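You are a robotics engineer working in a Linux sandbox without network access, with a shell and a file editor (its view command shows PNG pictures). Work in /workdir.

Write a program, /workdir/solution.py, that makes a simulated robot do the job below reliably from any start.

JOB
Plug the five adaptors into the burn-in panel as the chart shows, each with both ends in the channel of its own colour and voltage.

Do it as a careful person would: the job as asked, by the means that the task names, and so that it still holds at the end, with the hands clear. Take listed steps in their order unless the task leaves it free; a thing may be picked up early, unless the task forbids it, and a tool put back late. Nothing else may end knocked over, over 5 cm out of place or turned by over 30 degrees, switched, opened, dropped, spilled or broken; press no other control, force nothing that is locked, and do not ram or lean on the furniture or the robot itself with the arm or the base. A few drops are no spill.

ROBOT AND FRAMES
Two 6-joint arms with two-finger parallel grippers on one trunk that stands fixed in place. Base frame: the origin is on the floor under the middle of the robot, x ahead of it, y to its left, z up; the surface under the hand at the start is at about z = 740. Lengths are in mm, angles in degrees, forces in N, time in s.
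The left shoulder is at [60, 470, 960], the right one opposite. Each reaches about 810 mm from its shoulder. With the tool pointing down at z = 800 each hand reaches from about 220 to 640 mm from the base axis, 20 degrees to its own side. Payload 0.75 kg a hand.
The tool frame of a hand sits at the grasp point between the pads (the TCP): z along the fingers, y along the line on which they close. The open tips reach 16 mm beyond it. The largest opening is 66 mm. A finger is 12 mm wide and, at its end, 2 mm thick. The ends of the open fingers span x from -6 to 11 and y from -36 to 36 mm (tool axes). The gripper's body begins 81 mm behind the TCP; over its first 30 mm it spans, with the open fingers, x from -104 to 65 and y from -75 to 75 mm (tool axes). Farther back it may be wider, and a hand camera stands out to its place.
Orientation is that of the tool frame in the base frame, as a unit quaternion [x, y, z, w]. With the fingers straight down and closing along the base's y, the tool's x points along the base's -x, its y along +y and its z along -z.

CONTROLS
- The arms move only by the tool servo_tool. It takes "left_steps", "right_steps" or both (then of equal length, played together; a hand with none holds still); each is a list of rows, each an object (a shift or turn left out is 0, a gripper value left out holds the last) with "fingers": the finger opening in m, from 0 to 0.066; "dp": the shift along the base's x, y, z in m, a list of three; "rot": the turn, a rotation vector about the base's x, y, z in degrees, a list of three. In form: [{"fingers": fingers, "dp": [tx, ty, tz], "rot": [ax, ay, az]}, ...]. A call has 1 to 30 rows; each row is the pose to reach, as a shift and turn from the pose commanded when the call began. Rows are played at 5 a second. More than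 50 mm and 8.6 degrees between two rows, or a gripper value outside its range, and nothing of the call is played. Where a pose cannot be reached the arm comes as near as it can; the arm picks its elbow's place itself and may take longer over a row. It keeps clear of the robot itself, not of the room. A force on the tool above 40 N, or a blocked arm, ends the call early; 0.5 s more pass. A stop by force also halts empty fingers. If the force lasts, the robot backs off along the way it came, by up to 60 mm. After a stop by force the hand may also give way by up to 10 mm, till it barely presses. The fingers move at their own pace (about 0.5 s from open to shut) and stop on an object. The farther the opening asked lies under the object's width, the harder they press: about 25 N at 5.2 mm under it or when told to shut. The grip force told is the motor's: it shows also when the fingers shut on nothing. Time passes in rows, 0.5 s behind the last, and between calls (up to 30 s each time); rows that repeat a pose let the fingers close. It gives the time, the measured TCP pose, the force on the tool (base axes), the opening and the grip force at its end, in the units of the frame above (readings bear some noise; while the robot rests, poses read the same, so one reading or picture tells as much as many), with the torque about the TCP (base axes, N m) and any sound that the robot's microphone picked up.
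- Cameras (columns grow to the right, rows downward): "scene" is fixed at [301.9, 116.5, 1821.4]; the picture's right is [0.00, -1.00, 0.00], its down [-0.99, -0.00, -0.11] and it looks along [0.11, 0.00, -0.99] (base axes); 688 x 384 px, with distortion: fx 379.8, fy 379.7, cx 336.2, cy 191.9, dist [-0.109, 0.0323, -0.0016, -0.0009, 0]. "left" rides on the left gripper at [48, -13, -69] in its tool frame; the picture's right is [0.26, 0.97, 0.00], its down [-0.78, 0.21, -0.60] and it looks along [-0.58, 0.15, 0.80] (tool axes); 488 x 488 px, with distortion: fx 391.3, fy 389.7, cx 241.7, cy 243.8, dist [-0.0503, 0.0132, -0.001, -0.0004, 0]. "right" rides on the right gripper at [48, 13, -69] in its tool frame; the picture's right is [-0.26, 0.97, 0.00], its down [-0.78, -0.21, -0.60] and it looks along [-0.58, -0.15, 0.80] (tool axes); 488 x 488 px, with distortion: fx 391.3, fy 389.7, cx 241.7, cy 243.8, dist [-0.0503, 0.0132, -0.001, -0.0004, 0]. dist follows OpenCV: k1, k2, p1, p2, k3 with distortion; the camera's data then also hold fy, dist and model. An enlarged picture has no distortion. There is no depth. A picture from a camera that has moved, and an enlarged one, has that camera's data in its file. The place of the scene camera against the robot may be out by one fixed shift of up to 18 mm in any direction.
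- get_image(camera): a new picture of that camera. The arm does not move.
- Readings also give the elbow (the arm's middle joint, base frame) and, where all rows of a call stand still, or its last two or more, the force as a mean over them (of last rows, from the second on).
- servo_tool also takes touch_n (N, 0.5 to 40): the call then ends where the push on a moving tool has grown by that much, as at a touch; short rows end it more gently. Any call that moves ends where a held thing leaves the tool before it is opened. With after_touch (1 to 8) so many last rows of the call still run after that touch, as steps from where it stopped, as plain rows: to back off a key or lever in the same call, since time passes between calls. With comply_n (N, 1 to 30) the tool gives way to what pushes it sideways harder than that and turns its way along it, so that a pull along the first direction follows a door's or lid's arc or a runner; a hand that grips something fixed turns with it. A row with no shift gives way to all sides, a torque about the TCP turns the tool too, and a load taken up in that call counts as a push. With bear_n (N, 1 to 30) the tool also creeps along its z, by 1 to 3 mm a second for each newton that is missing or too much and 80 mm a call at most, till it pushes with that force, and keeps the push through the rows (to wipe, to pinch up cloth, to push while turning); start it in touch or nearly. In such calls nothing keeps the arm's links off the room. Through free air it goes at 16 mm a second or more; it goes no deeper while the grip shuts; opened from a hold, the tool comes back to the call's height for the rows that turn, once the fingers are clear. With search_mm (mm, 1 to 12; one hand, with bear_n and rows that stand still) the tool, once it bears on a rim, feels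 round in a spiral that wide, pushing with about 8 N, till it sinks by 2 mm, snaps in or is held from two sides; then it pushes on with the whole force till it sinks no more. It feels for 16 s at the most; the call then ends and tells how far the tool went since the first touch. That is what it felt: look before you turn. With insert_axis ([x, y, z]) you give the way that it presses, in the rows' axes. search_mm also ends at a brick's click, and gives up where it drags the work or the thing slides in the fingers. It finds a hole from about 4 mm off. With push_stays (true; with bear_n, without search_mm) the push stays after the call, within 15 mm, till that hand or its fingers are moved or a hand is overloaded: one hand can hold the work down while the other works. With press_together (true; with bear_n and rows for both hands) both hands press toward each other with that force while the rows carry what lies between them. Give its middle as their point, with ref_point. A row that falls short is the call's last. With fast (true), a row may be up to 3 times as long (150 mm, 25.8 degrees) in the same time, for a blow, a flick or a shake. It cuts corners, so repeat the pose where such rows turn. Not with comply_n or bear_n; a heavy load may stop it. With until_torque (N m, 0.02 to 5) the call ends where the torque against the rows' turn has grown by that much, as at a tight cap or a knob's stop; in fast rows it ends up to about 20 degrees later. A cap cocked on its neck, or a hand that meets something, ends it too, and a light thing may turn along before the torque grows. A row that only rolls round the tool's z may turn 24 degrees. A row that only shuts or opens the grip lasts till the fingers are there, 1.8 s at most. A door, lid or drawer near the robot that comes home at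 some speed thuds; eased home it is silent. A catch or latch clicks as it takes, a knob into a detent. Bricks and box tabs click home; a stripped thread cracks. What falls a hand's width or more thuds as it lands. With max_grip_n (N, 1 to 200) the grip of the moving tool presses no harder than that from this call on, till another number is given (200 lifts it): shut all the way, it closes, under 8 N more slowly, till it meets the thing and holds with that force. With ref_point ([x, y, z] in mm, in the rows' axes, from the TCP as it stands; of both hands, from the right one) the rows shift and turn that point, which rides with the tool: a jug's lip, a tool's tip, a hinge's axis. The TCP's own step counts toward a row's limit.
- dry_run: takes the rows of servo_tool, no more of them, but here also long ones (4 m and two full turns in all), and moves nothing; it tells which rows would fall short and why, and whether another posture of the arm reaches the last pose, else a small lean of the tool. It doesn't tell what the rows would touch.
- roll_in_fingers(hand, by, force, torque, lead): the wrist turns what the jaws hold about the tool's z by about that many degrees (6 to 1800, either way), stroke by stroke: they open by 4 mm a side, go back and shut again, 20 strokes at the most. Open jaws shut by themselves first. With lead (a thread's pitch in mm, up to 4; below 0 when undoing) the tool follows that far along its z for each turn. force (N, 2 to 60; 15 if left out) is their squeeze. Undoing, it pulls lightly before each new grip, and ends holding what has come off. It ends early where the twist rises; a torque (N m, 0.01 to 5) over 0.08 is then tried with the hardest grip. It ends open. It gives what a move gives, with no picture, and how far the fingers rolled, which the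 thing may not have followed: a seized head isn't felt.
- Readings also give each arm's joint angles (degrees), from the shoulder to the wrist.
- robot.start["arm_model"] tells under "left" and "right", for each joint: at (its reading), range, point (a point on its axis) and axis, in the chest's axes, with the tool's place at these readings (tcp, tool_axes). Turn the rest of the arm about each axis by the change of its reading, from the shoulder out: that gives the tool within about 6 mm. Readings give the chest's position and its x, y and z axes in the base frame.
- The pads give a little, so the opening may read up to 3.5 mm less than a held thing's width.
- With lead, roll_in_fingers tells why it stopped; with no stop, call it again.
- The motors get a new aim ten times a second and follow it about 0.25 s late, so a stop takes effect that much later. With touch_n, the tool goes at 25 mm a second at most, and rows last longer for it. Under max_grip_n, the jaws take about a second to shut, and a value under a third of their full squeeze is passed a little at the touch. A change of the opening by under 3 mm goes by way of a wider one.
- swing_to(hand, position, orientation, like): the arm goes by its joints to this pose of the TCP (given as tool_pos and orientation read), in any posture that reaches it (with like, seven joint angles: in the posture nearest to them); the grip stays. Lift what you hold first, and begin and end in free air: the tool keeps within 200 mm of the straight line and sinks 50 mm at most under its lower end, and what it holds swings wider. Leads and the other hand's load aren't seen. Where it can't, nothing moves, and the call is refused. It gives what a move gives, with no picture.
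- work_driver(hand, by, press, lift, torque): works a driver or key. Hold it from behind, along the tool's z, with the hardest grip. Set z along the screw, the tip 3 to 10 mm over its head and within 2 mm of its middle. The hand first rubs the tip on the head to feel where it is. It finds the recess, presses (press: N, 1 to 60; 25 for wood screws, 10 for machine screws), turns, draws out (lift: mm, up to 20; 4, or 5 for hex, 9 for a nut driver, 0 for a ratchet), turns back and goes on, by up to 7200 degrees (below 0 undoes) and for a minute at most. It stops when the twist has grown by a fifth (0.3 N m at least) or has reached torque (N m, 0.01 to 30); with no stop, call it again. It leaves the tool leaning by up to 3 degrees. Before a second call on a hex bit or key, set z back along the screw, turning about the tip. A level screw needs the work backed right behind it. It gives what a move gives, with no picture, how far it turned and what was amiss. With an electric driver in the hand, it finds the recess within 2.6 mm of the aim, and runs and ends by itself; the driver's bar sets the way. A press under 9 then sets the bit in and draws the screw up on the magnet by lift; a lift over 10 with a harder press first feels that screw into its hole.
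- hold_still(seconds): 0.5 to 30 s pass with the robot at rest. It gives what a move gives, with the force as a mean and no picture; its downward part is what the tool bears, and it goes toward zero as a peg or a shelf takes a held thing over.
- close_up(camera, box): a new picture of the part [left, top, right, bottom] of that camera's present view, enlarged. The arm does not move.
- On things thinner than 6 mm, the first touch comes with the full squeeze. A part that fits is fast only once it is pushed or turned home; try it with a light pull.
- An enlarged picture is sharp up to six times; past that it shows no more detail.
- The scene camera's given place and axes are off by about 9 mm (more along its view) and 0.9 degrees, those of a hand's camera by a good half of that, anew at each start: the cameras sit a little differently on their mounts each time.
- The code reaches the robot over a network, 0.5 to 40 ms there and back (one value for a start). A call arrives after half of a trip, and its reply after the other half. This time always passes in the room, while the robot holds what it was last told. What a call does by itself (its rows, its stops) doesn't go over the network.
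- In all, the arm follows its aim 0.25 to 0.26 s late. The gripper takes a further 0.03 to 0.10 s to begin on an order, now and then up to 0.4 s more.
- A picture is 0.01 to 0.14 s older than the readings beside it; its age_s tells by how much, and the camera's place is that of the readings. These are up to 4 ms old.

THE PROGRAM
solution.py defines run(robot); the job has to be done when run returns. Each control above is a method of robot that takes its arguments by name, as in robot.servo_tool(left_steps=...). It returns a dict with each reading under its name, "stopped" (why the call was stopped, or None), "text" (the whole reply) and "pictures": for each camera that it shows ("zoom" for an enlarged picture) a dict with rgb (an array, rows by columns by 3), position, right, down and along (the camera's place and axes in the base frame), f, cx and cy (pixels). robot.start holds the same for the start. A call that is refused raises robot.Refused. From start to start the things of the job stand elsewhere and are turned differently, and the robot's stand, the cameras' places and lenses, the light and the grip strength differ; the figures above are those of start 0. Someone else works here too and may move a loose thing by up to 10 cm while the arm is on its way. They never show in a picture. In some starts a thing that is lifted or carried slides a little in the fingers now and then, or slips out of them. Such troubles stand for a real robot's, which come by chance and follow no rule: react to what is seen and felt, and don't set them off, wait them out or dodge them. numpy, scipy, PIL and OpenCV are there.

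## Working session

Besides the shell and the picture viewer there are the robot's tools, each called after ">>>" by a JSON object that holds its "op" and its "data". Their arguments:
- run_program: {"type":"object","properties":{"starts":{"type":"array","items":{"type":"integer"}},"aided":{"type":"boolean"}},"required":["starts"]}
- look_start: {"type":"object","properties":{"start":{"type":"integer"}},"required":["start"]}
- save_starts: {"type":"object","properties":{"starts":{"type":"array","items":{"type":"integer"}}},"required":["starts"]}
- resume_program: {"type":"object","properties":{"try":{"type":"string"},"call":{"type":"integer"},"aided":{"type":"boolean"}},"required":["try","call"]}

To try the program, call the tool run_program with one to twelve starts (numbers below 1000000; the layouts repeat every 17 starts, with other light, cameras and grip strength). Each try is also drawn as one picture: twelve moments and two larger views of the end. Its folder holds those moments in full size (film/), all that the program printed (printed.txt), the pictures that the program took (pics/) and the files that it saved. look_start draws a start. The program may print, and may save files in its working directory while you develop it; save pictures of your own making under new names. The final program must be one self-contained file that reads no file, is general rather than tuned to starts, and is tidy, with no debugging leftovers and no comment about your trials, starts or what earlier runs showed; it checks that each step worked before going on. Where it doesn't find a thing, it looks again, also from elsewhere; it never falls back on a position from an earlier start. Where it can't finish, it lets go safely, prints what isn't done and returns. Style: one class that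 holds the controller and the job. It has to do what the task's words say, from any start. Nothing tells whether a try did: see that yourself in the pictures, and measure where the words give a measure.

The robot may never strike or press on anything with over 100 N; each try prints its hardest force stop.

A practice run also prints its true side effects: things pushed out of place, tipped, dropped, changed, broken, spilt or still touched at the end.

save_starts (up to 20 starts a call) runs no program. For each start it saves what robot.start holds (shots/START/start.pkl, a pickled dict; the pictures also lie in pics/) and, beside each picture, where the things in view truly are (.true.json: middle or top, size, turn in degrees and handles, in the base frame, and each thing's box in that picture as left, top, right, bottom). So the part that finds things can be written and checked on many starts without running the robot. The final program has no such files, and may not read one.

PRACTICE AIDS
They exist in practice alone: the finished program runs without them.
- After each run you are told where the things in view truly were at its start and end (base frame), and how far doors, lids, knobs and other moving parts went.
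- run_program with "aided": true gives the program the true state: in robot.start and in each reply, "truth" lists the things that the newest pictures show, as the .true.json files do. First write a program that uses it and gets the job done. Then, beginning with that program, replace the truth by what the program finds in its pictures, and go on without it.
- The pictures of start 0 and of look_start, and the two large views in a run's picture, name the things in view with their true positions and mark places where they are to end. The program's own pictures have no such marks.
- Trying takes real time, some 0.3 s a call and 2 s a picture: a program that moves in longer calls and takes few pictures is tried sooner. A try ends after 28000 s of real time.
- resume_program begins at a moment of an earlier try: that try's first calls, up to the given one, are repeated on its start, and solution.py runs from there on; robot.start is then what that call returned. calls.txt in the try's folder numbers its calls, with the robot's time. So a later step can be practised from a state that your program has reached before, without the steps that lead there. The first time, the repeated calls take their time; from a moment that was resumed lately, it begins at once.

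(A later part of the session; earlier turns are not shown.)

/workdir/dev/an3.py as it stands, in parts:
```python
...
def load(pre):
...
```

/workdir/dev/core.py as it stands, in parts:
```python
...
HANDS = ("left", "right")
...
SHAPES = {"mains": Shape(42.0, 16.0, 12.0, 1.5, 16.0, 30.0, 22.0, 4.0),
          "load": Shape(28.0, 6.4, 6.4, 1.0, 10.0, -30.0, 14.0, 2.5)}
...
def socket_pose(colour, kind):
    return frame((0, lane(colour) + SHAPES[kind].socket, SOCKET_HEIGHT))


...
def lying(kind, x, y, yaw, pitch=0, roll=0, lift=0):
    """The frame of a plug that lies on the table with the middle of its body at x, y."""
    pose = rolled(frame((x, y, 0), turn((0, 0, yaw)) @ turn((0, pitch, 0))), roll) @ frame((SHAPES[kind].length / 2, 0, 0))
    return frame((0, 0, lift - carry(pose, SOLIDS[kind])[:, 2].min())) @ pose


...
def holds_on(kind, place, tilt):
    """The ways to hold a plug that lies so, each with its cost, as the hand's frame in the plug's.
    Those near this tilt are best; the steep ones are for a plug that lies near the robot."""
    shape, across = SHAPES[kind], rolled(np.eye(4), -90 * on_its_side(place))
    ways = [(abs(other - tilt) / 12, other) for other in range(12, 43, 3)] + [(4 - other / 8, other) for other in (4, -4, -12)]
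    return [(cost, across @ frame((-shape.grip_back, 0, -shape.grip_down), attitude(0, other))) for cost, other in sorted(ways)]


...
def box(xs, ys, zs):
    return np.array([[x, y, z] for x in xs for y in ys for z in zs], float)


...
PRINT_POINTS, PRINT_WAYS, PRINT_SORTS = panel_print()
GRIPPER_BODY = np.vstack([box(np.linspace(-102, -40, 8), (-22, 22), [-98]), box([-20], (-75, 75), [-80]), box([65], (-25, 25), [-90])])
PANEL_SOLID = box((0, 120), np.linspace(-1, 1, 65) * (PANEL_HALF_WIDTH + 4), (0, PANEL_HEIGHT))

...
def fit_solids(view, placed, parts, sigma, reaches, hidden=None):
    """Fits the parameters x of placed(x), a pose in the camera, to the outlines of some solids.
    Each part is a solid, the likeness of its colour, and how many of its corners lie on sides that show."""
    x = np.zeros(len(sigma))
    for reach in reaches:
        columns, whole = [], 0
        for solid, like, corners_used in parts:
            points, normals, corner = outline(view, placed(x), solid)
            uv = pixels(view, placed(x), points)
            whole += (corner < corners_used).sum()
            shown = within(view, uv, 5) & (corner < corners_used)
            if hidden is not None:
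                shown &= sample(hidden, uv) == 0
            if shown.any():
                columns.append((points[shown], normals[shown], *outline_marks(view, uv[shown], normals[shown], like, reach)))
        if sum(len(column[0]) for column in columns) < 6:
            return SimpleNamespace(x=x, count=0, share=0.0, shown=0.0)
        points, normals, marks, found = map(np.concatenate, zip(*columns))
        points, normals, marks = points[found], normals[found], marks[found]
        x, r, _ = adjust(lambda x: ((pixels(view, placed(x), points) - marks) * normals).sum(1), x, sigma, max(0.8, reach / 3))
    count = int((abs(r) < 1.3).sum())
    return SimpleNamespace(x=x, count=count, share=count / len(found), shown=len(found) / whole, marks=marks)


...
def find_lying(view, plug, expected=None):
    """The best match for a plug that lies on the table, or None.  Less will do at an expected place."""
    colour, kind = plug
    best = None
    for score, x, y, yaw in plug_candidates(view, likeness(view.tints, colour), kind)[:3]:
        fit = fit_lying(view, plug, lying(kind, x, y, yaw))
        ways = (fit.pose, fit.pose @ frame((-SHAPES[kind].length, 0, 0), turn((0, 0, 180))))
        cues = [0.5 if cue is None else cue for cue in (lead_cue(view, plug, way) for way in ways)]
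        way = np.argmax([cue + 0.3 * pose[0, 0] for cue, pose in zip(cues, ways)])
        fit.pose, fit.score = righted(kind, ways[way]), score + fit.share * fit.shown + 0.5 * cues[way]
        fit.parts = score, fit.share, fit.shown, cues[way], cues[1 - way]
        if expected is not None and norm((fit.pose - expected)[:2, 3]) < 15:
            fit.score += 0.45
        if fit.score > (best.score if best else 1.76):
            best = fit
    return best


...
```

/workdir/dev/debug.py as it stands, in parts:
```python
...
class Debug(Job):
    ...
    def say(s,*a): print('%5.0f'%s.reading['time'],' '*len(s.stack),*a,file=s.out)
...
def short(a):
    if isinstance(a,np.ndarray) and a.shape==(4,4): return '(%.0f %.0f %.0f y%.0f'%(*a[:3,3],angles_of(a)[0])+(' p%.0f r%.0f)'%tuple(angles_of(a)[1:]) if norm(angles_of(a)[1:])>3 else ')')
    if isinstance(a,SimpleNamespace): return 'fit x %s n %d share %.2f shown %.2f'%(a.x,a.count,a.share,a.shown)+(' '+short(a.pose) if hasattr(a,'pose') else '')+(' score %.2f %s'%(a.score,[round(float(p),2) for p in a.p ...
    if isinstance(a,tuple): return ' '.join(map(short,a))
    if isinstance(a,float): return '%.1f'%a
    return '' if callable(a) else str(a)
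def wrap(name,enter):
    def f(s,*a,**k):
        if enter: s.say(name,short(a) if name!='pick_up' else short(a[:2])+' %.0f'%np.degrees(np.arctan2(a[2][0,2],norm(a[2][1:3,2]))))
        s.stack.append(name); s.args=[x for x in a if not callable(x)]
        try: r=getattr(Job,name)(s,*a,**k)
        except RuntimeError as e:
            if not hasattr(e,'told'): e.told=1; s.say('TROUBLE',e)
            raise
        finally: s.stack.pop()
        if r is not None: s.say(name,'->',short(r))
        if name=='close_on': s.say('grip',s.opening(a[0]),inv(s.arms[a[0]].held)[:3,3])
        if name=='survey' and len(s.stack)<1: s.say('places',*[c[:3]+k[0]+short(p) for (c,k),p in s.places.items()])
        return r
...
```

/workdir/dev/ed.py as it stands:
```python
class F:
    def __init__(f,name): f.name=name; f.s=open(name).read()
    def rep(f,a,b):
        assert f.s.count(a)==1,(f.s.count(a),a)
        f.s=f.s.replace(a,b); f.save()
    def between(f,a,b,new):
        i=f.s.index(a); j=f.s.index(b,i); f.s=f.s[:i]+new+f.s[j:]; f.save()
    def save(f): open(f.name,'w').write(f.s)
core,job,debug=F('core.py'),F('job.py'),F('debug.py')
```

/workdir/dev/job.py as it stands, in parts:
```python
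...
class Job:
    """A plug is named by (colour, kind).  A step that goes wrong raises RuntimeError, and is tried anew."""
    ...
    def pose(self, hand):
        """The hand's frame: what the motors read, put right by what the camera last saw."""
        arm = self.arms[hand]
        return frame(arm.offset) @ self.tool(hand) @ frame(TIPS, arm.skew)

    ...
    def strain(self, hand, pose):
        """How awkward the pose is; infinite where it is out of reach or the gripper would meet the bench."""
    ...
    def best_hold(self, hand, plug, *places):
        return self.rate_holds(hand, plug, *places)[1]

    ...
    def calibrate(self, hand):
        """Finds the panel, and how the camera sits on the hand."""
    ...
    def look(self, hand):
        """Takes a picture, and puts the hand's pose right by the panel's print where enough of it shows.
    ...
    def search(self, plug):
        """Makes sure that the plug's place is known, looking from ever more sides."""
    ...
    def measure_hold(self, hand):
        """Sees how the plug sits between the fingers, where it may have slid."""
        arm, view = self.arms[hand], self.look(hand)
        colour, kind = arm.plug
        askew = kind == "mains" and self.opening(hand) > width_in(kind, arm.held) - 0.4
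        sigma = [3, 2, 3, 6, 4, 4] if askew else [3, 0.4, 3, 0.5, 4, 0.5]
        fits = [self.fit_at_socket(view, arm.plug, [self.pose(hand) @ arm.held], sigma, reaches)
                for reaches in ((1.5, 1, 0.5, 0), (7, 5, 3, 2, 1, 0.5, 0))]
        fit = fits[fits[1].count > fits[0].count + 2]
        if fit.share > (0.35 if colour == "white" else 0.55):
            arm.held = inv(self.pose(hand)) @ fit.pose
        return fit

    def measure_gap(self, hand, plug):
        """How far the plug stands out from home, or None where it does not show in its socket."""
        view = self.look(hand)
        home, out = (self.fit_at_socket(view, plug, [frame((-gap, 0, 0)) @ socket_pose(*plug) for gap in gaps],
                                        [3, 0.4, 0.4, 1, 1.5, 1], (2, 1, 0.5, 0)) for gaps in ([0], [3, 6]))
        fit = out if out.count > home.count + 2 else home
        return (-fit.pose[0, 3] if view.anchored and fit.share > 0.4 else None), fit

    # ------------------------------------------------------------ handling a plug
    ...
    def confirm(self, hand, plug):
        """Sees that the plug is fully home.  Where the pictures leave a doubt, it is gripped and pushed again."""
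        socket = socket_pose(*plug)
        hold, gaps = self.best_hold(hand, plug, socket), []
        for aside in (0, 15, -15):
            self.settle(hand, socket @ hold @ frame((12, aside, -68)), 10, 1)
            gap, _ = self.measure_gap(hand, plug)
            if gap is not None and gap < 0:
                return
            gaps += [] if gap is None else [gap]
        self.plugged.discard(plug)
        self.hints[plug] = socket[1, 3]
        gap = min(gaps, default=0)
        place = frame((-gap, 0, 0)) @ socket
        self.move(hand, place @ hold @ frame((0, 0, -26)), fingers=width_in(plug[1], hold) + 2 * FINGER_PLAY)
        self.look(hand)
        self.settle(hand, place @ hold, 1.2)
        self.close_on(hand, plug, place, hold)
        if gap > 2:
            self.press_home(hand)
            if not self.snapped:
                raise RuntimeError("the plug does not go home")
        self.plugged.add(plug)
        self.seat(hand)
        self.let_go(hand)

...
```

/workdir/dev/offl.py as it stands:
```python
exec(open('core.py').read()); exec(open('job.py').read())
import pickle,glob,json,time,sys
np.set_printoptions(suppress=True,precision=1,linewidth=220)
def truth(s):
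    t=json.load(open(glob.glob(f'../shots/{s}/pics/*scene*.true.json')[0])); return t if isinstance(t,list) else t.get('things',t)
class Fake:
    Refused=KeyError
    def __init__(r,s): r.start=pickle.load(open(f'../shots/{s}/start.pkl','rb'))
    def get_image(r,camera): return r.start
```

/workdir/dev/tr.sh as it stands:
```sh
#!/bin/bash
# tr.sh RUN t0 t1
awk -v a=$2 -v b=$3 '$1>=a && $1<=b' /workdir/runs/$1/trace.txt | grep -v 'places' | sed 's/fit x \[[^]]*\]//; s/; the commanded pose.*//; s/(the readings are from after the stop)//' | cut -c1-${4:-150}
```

```bash
cd /workdir/dev; cp core.py core_v5.py; cp job.py job_v5.py; ./tr.sh 021_start36 28 175 170 | grep -v "look\|MISS\|measure_hold\|grip " | head -70; for s in 39 37; do grep -B7 -A6 TROUBLE ../runs/021_start$s/trace.txt | cut -c1-110; done
```

```text
   29  view_lead white
   29   survey 205.8 -255 205 -16
   33  view_lead blue
   33   survey 216.3 -255 205 -16
   35  ends_to_swap -> white mains blue load
   35  carry_round white mains blue load
   35   free_spot -> (-76 360 12 y22)
   35   pick_up left white mains 12
   39    found  n 72 share 0.81 shown 1.00 (-80 167 12 y-22) score 2.61 [0.85, 0.81, 1.0, 1.0, 0.43]
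   43   lay_down left (-76 360 12 y22)
   51    found  n 85 share 0.92 shown 1.00 (-76 361 12 y22) score 2.75 [0.87, 0.92, 1.0, 1.0, 0.43]
   51   free_spot -> (-144 380 6 y82)
   51   pick_up left blue load 27
   54    found  n 48 share 0.91 shown 0.98 (-40 251 6 y14) score 2.57 [0.73, 0.91, 0.98, 1.0, 0.5]
   58   lay_down left (-144 380 6 y82)
   69    found  n 45 share 0.90 shown 1.00 (-147 379 3 y79 p5 r0) score 2.53 [0.69, 0.9, 1.0, 0.98, 0.0]
   69   free_spot -> (-141 191 12 y-22)
   69   pick_up left white mains 12
   75    found  n 82 share 0.94 shown 1.00 (-70 364 14 y22) score 2.76 [0.87, 0.94, 1.0, 1.0, 0.5]
   78   lay_down left (-141 191 12 y-22)
   85    found  n 79 share 0.86 shown 1.00 (-140 192 12 y-22) score 2.67 [0.86, 0.86, 1.0, 1.0, 0.28]
   85   free_spot -> (-62 236 6 y-8)
   85   pick_up left blue load 18
   91    found  n 48 share 0.89 shown 1.00 (-146 376 1 y55) score 2.64 [0.81, 0.89, 1.0, 1.0, 0.0]
   94   lay_down left (-62 236 6 y-8)
  103    found  n 48 share 0.89 shown 1.00 (-63 233 6 y-6) score 2.65 [0.81, 0.89, 1.0, 1.0, 0.0]
  103  view_lead blue
  103   survey 245.6 -255 205 -16
  106  view_lead white
  106   survey 217.6 -255 205 -16
  108  clear_lane red
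  108   survey -308.0
  111   free_spot -> (-96 -378 6 y0)
  111   pick_up right yellow load 15
  114    found  n 51 share 0.88 shown 1.00 (-90 -279 6 y-9) score 2.69 [0.86, 0.88, 1.0, 1.0, 0.0]
  118   lay_down right (-96 -378 6 y0)
  125    found  n 48 share 0.84 shown 1.00 (-94 -378 6 y-3) score 2.63 [0.84, 0.84, 1.0, 1.0, 0.0]
  125   free_spot -> (-89 -322 12 y0)
  125   pick_up right yellow mains 18
  127    found  n 93 share 0.94 shown 1.00 (-82 -228 12 y-9) score 2.78 [0.89, 0.94, 1.0, 1.0, 0.01]
  131   lay_down right (-89 -322 12 y0)
  139    found  n 92 share 0.95 shown 1.00 (-89 -319 12 y-1) score 2.82 [0.92, 0.95, 1.0, 1.0, 0.0]
  139  plug_in red load
  139   survey -127.9
  144   free_spot -> (-170 -151 6 y-30)
  144   pick_up left red load 24
  146    found  n 45 share 0.88 shown 1.00 (-86 15 6 y0) score 2.65 [0.82, 0.88, 1.0, 0.99, 0.0]
  150   lay_down left (-170 -151 6 y-30)
  158    found  n 45 share 0.88 shown 1.00 (-172 -153 6 y-33) score 2.61 [0.79, 0.88, 1.0, 0.98, 0.0]
  158  plug_in red load
  158   pick_up right red load 24
  164    found  n 51 share 0.89 shown 1.00 (-172 -153 6 y-33) score 2.55 [0.72, 0.89, 1.0, 0.97, 0.0]
  169   insert right
  175     . None [-5.9  0.7 -1.3] [-4.6, -2.4, 1.5]
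  233     . 1.5 [ 1.9 -0.3 -0.2] [-6.3, 2.5, 1.1]
  234     . 3 [ 3.3 -0.5 -0.2] [-6.7, 2.5, -2.0]
  235     . 5 [ 4.5 -0.  -0.5] [-9.8, 4.1, 1.4]
  236     . 8 [ 6.3  0.  -0.3] [-16.0, 7.1, 0.5]
  236    find_way_in -> True
  236     . 10 [ 8.   0.  -0.4] [-26.3, 11.5, 6.0]
  237     . 13 [ 8.2  0.1 -0.4] [-36.9, 15.5, 5.3]
  238     TROUBLE stopped in row 1 (left hand): the force on the tool passed its limit at 40 N (the readings a
  238  recover 
  239    . -8 [-19.5   0.5 -11.6] [5.7, -3.2, -3.2]
  239   free_spot -> (-96 103 6 y0)
  239   lay_down left (-96 103 6 y0)
  242     look 56 l 23 1.0 UNANCHORED [-111.6  104.2   28. ] d [0. 0. 0.] [ 0.  0. -0.]
  242    measure_hold -> fit x [ 0.   0.1  0.1  1.8 -0.9 -0.2] n 48 share 0.86 shown 0.65 (-97 104 30 y-0)
  219     . 0 [ 0.8  0.4 -1.4] [-6.8, 3.3, 0.5]
  219     . 1.5 [ 2.3 -0.6 -0.5] [-7.3, 2.8, 1.5]
  220     . 3 [ 3.1 -0.2 -0.4] [-9.8, 4.9, -3.7]
  221     . 5 [ 3.8 -0.6 -0.4] [-8.9, 2.7, -5.0]
  222     . 8 [ 5.6 -0.5  0.6] [-12.7, 4.2, -5.3]
  222    find_way_in -> True
  223     . 10 [ 9.4 -0.5  0.2] [-23.2, 10.6, 4.6]
  224     TROUBLE stopped in row 1 (left hand): the force on the tool passed its limit at 40 N (the readings a
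  224  recover 
  225    . -8 [-18.4   0.9 -10.3] [6.0, -3.7, -3.1]
  225   free_spot -> (-96 103 6 y0)
  225   lay_down left (-96 103 6 y0)
  228     look 52 l 28 0.97  [-110.4  108.1   30.4] d [0.3 1.6 0.2] [ 0.1  0.  -0.3]
  228    measure_hold -> fit x [ 0.  -0.  -0.2 -0.3  0.3 -0.3] n 51 share 0.88 shown 0.67 (-96 108 31 y-1)
```

View /workdir/runs/021_start36/film.png

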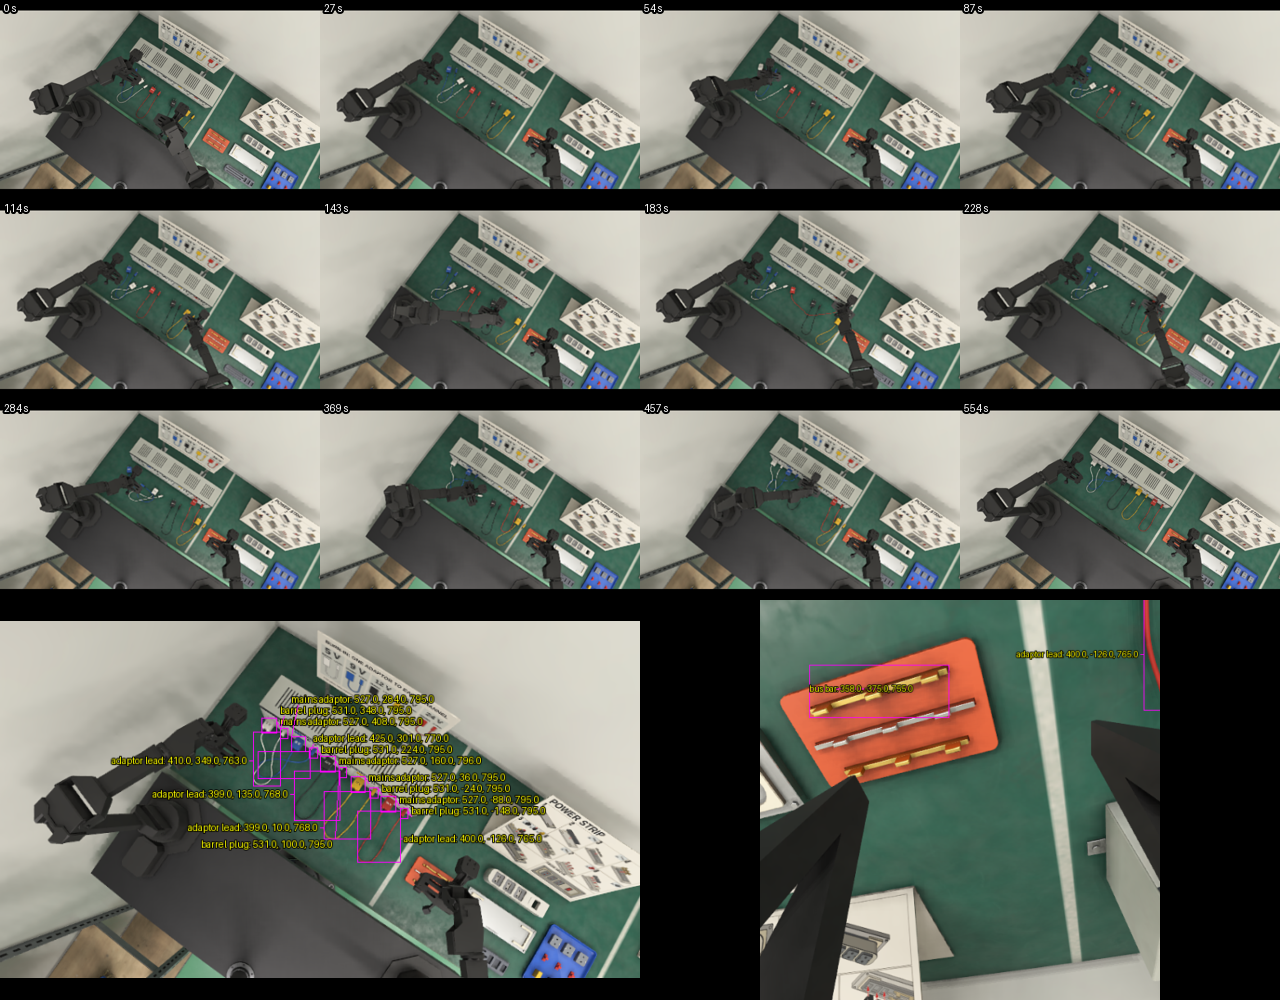

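```bash
cd /workdir/dev; cat > an18.py <<'E'
import re,glob,sys,collections,numpy as np
tab=collections.defaultdict(list)
for d in sorted(sum((glob.glob('../runs/'+p+'*') for p in sys.argv[1:]),[])):
    plug=None; seq=[]; snap=False
    for l in open(d+'/trace.txt'):
        m=re.search(r'plug_in (\w+ \w+)',l)
        if m: plug=m.group(1)
        if 'find_way_in -> True' in l: seq=[]; on=True
        if 'HEARD snap' in l: snap=True
        m=re.search(r'\. (\d+) \[\s*(\S+)\s+(\S+)\s+(\S+)\s*\] \[(.*)\]',l)
        if m and int(m.group(1))>=10 or 'TROUBLE stopped' in l and seq:
            f=np.linalg.norm(eval(m.group(5))) if m else 41
            seq.append((int(m.group(1)) if m else 99,round(f)))
            if snap and plug: tab[plug].append((seq[-1][0],seq[-2][1] if len(seq)>1 else 0,seq[-1][1])); seq=[]
        if m or 'TROUBLE' in l: snap=False
for p,v in sorted(tab.items()):
    v=np.array(v); print('%-13s'%p,len(v),'push',np.bincount(v[:,0]).nonzero()[0],np.bincount(v[:,0])[np.bincount(v[:,0])>0],'before',np.sort(v[:,1])[-4:],'after',np.percentile(v[:,2],[0,50,90,100]))
E
python an18.py 018 021; ./tr.sh 021_start39 243 275 110 | grep -v "look\|MISS" | tail -18; grep -c "did not go in\|find_way_in -> False" ../runs/021_*/trace.txt
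```

```text
black load    20 push [10 13] [10 10] before [16 17 18 19] after [15.  19.5 25.  28. ]
black mains   21 push [13 16 19] [19  1  1] before [18 18 18 28] after [18. 23. 25. 26.]
blue load     19 push [10 99] [18  1] before [ 0  0  0 28] after [16.  21.  28.6 41. ]
blue mains    20 push [10 13] [ 1 19] before [20 20 20 20] after [19.  27.5 30.1 32. ]
red load      21 push [10 13] [15  6] before [14 15 16 17] after [13. 18. 23. 25.]
red mains     21 push [13 16] [16  5] before [20 20 24 27] after [18. 22. 26. 28.]
white load    20 push [10] [20] before [0 0 0 0] after [16. 20. 23. 24.]
white mains   21 push [10 13] [ 3 18] before [19 19 19 19] after [16. 28. 32. 35.]
yellow load   21 push [10 13] [18  3] before [ 0 18 20 23] after [12. 20. 24. 27.]
yellow mains  21 push [13 16] [18  3] before [23 24 24 25] after [18. 23. 30. 31.]
  256     . None [-4.9 -0.9  0.9] [-3.7, 1.5, -0.5]
  257     . None [-2.5 -1.  -0.2] [-4.5, 3.2, 0.5]
  258     . 0 [ 0.3 -1.4 -0.5] [-4.7, 3.1, 0.8]
  258     . 1.5 [ 2.2 -0.1 -0. ] [-7.8, 3.3, -2.5]
  259     . 3 [ 4.9 -0.2 -0.1] [-9.4, 5.4, 0.7]
  259    find_way_in -> True
  260     HEARD snap
  260     . 10 [11.   0.  -0.2] [-18.1, 7.4, 3.1]
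  261     . 1 [11.  -0.2 -0.2] [-5.1, 2.7, 3.1]
  264     . 8 [11.9  0.  -0. ] [-24.2, 12.1, 3.2]
  265     . 1 [11.8 -0.1  0. ] [-2.8, 1.0, 3.1]
  268   confirm left blue load
  269    measure_gap -> -0.2  n 46 share 0.88 shown 1.00 (0 94 55 y-0)
  269  plug_in blue mains
  269   pick_up left blue mains 18
  271    found  n 80 share 0.95 shown 1.00 (-59 320 12 y14) score 2.72 [0.81, 0.95, 1.0, 1.0, 0.01]
  274    grip 31.0 [-19.4   0.   -4.5]
  274   insert left
../runs/021_start35/trace.txt:4
../runs/021_start36/trace.txt:1
../runs/021_start37/trace.txt:0
../runs/021_start38/trace.txt:0
../runs/021_start39/trace.txt:2
../runs/021_start44/trace.txt:3
../runs/021_start45/trace.txt:3
../runs/021_start46/trace.txt:0
../runs/021_start47/trace.txt:3
../runs/021_start48/trace.txt:1
../runs/021_start49/trace.txt:0
../runs/021_start50/trace.txt:1
```

```bash
cd /workdir/dev; for d in ../runs/018_* ../runs/021_*; do echo -n "${d:8} "; awk '/pick_up left (blue|white|black) load/{t=$4 " " $6} /insert left/{if(t!="")p=t; t=""} /pick_up/&&!/load/{t="";p=""} /pick_up right/{p=""} /\. (10|13|16) /{if(p!=""){ n=split($0,a,"["); split(a[3],f,","); printf "%s:%s(%s) ", p, $3, f[1]}} /TROUBLE stopped/{printf "STOP "}' $d/trace.txt; echo; done; ./tr.sh 021_start39 222 240 150
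```

```text
018_start17 blue 21:10(-18.2) white 24:10(-22.2) black 24:10(-14.3) 
018_start19 white 18:10(-16.9) black 27:10(-16.3) 
018_start20 blue 12:10(-25.6) STOP white 21:10(-18.5) black 24:10(-14.6) black 24:13(-15.4) 
018_start22 white 21:10(-17.4) 
018_start23 blue 12:10(-20.4) white 21:10(-21.8) black 27:10(-21.0) 
018_start24 blue 12:10(-24.6) white 24:10(-17.4) black 24:10(-13.1) 
018_start25 blue 15:10(-16.7) white 21:10(-16.1) black 24:10(-17.0) 
018_start26 blue 18:10(-14.4) white 21:10(-21.3) black 24:10(-15.0) 
018_start32 blue 21:10(-19.0) white 21:10(-20.7) black 27:10(-14.0) black 27:13(-18.9) 
021_start35 blue 15:10(-21.9) white 24:10(-23.5) black 27:10(-14.2) black 27:13(-21.9) 
021_start36 blue 24:10(-16.8) white 18:10(-20.8) black 27:10(-12.9) black 27:13(-19.2) 
021_start37 blue 12:10(-23.2) STOP blue 15:10(-17.0) black 24:10(-13.8) black 24:13(-19.9) 
021_start38 blue 27:10(-20.3) white 24:10(-17.3) black 27:10(-16.6) 
021_start39 blue 12:10(-26.3) blue 12:13(-36.9) STOP blue 15:10(-18.1) white 21:10(-18.3) black 27:10(-15.4) black 27:13(-15.5) 
021_start44 blue 15:10(-21.7) white 18:10(-19.7) black 24:10(-14.8) 
021_start45 blue 12:10(-24.5) white 21:10(-19.6) black 24:10(-23.2) 
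021_start46 blue 12:10(-22.6) white 24:10(-18.4) black 27:10(-13.9) black 27:13(-17.1) 
021_start47 blue 15:10(-18.8) white 21:10(-19.1) black 24:10(-12.6) black 24:13(-19.4) 
021_start48 blue 12:10(-28.6) blue 12:10(-31.8) white 21:10(-19.6) black 24:10(-16.2) 
021_start49 blue 21:10(-15.2) white 21:10(-21.5) black 24:10(-13.3) black 24:13(-19.3) 
021_start50 blue 12:10(-34.3) blue 12:10(-29.5) blue 12:10(-31.5) blue 12:10(-16.5) white 21:10(-19.3) black 27:10(-14.1) black 27:13(-18.6) 
  222    look 53 l 74 1.0  [-117.5  257.1   27.8] d [-0.7  0.7 -0.1] [ 0.1 -0.4 -0.1]
  224    grip 11.2 [-13.4   0.   -2.5]
  224   insert left
  228     look 54 l 109 0.99  [-44.4  96.   74.4] d [1.9 0.6 0. ] [-0.   1.  -0.4]
  228    measure_hold ->  n 49 share 0.86 shown 0.66 (-30 96 76 y-1)
  229     look 55 l 73 0.99  [-32.9  94.9  51. ] d [0.  0.  0.5] [ 0.  -0.1  0.1]
  229    measure_hold ->  n 48 share 0.86 shown 0.65 (-18 95 52 y-0)
  230     . None [-5.7 -0.3 -2.2] [-5.0, 2.8, 0.9]
  230     . None [-6.7  0.3 -2.7] [5.3, -3.1, -2.9]
  231     . None [-5.  -0.9 -0.6] [0.7, 0.0, -3.9]
  232     . None [-1.1 -0.8  0.8] [-5.4, 2.7, 0.5]
  233     . 0 [ 0.6 -0.2 -0.9] [-4.8, 3.3, 0.7]
  233     . 1.5 [ 1.9 -0.3 -0.2] [-6.3, 2.5, 1.1]
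  234     . 3 [ 3.3 -0.5 -0.2] [-6.7, 2.5, -2.0]
  235     . 5 [ 4.5 -0.  -0.5] [-9.8, 4.1, 1.4]
  236     . 8 [ 6.3  0.  -0.3] [-16.0, 7.1, 0.5]
  236    find_way_in -> True
  236     . 10 [ 8.   0.  -0.4] [-26.3, 11.5, 6.0]
  237     . 13 [ 8.2  0.1 -0.4] [-36.9, 15.5, 5.3]
  238     TROUBLE stopped in row 1 (left hand): the force on the tool passed its limit at 40 N 
  238  recover 
  239    . -8 [-19.5   0.5 -11.6] [5.7, -3.2, -3.2]
  239   free_spot -> (-96 103 6 y0)
  239   lay_down left (-96 103 6 y0)
```

```bash
cd /workdir/dev; cat > e.py <<'E'
from ed import *
core.rep('''GRIPPER_BODY = np.vstack([box(np.linspace(-102, -40, 8), (-22, 22), [-98]), box([-20], (-75, 75), [-80]), box([65], (-25, 25), [-90])])
''','''GRIPPER_BODY = np.vstack([box(np.linspace(-102, -40, 8), (-22, 22), [-98]), box([-20], (-75, 75), [-80]), box([65], (-25, 25), [-90]),
                          *(box([-7.5 - 0.31 * d], (-20, 20), [-d]) for d in (70, 78, 90))])     # and the fingers' roots
''')
core.rep('''shown=len(found) / whole, marks=marks)''','''shown=len(found) / whole)''')
core.rep('''        fit.parts = score, fit.share, fit.shown, cues[way], cues[1 - way]
''','')
job.rep('''            arm.held = inv(self.pose(hand)) @ fit.pose
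        return fit
''','''            arm.held = inv(self.pose(hand)) @ fit.pose
''')
job.rep('''        return (-fit.pose[0, 3] if view.anchored and fit.share > 0.4 else None), fit
''','''        return -fit.pose[0, 3] if view.anchored and fit.share > 0.4 else None
''')
job.rep("gap, _ = self.measure_gap","gap = self.measure_gap")
debug.rep("""(' score %.2f %s'%(a.score,[round(float(p),2) for p in a.parts]) if hasattr(a,'parts') else '')""","""(' score %.2f'%a.score if hasattr(a,'score') else '')""")
debug.rep("""        if name=='close_on':""","""        if name=='measure_hold': s.say('held',inv(s.arms[a[0]].held)[:3,3],short(s.pose(a[0])@s.arms[a[0]].held))
        if name=='close_on':""")
E
python e.py; cat > t5.py <<'E'
exec(open('offl.py').read())
j=Job(Fake(4))
for h in HANDS: j.calibrate(h); j.look(h)
for kind in SHAPES:
    print(kind,[(round(np.degrees(np.arctan2(h[0,2],norm(h[1:3,2])))),round(j.strain('left',socket_pose('blue',kind)@h),1)) for c,h in holds_on(kind,np.eye(4),12)])
for kind in SHAPES:
  plug=('blue',kind)
  for y in (330,250,150):
    print(kind,y,'tilt for pick+socket, yaw -40..40')
    for x in (-45,-60,-80,-100,-130,-160,-200):
        print('  ',x,*[('%3.0f'%np.degrees(np.arctan2(h[0,2],norm(h[1:3,2]))) if (h:=j.best_hold('left',plug,lying(kind,x,y,yaw),socket_pose(*plug))) is not None else '  .') for yaw in range(-40,41,10)])
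E
python t5.py; python - <<'E'
import pickle,cv2,numpy as np
L=pickle.load(open('/workdir/dev/../shots/4/start.pkl','rb'))
im=np.asarray(L['pictures']['left']['rgb'])[::-1,::-1,::-1]; sc=np.asarray(L['pictures']['scene']['rgb'])[:,:,::-1]
cv2.imwrite('/workdir/v/a.png',np.hstack([cv2.resize(im,(700,700),interpolation=cv2.INTER_CUBIC),cv2.resize(sc[0:140,200:400],(1000,700),interpolation=cv2.INTER_CUBIC)]))
E
ls /workdir/v | head -40
```

```text
mains [(12, np.float64(0.0)), (15, np.float64(0.0)), (18, np.float64(0.0)), (21, np.float64(0.0)), (24, np.float64(0.0)), (27, np.float64(0.0)), (30, np.float64(0.6)), (33, np.float64(1.2)), (36, np.float64(2.0)), (39, np.float64(3.0)), (42, inf), (4, inf), (-4, inf), (-12, inf)]
load [(12, inf), (15, np.float64(0.0)), (18, np.float64(0.0)), (21, np.float64(0.0)), (24, np.float64(0.0)), (27, np.float64(0.0)), (30, np.float64(0.0)), (33, np.float64(0.3)), (36, np.float64(1.0)), (39, np.float64(1.8)), (42, np.float64(2.8)), (4, inf), (-4, inf), (-12, inf)]
mains 330 tilt for pick+socket, yaw -40..40
   -45  27  21  21  24  27  27  18  18  21
   -60  21  21  18  21  21  21  18  18  21
   -80  21  18  15  15  15  15  15  15  18
   -100  18  15  15  15  12  12  15  15  15
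   -130  15  12  12  12  12  12  12  12  12
   -160  12  12  12  12  12  12  12  12  12
   -200  12  12  12  12  12  12  12  12  12
mains 250 tilt for pick+socket, yaw -40..40
   -45  27  27  27  27  27  27  27  27  27
   -60  21  21  21  21  21  21  21  21  24
   -80  18  18  15  15  15  15  18  18  24
   -100  15  15  15  15  15  15  15  18  21
   -130  15  12  12  12  12  12  12  15  18
   -160  12  12  12  12  12  12  12  12  12
   -200  12  12  12  12  12  12  12  12  12
mains 150 tilt for pick+socket, yaw -40..40
   -45  27  27  27  27  27  27  27  27  27
   -60  21  21  21  21  21  21  24  24  24
   -80  18  18  18  18  18  21  24  24  24
   -100  18  18  18  18  18  18  21  24  24
   -130  15  15  15  15  15  18  18  24  24
   -160  12  12  12  12  12  15  18  21  24
   -200  12  12  12  12  12  12  15  24  24
load 330 tilt for pick+socket, yaw -40..40
   -45  27  24  27  27   .  27  18  18  21
   -60  24  24  18  21  24  24  15  18  18
   -80  18  18  15  15  15  15  15  15  18
   -100  18  15  15  15  15  15  15  15  15
   -130  15  15  15  15  15  15  15  15  15
   -160  15  15  15  15  15  15  15  15  15
   -200  15  15  15  15  15  15  15  15  15
load 250 tilt for pick+socket, yaw -40..40
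   -45  30  30   .  27  27  27  30  30  30
   -60  24  27  27  24  24  24  27  27  24
   -80  18  15  15  15  15  15  18  18  21
   -100  15  15  15  15  15  15  15  18  21
   -130  15  15  15  15  15  15  15  15  15
   -160  15  15  15  15  15  15  15  15  15
   -200  15  15  15  15  15  15  15  15  15
load 150 tilt for pick+socket, yaw -40..40
   -45  30  30   .  27  27  27  30  30  30
   -60  24  27  27  24  24  24  27  27  24
   -80  18  18  18  18  18  21  24  24  24
   -100  18  15  15  15  18  18  21  24  24
   -130  15  15  15  15  15  15  18  24  24
   -160  15  15  15  15  15  15  15  21  24
   -200  15  15  15  15  15  15  15  24  24
a.png
b.png
left.png
m0.png
m1.png
m2.png
right.png
s7.png
s8.png
s9.png
```

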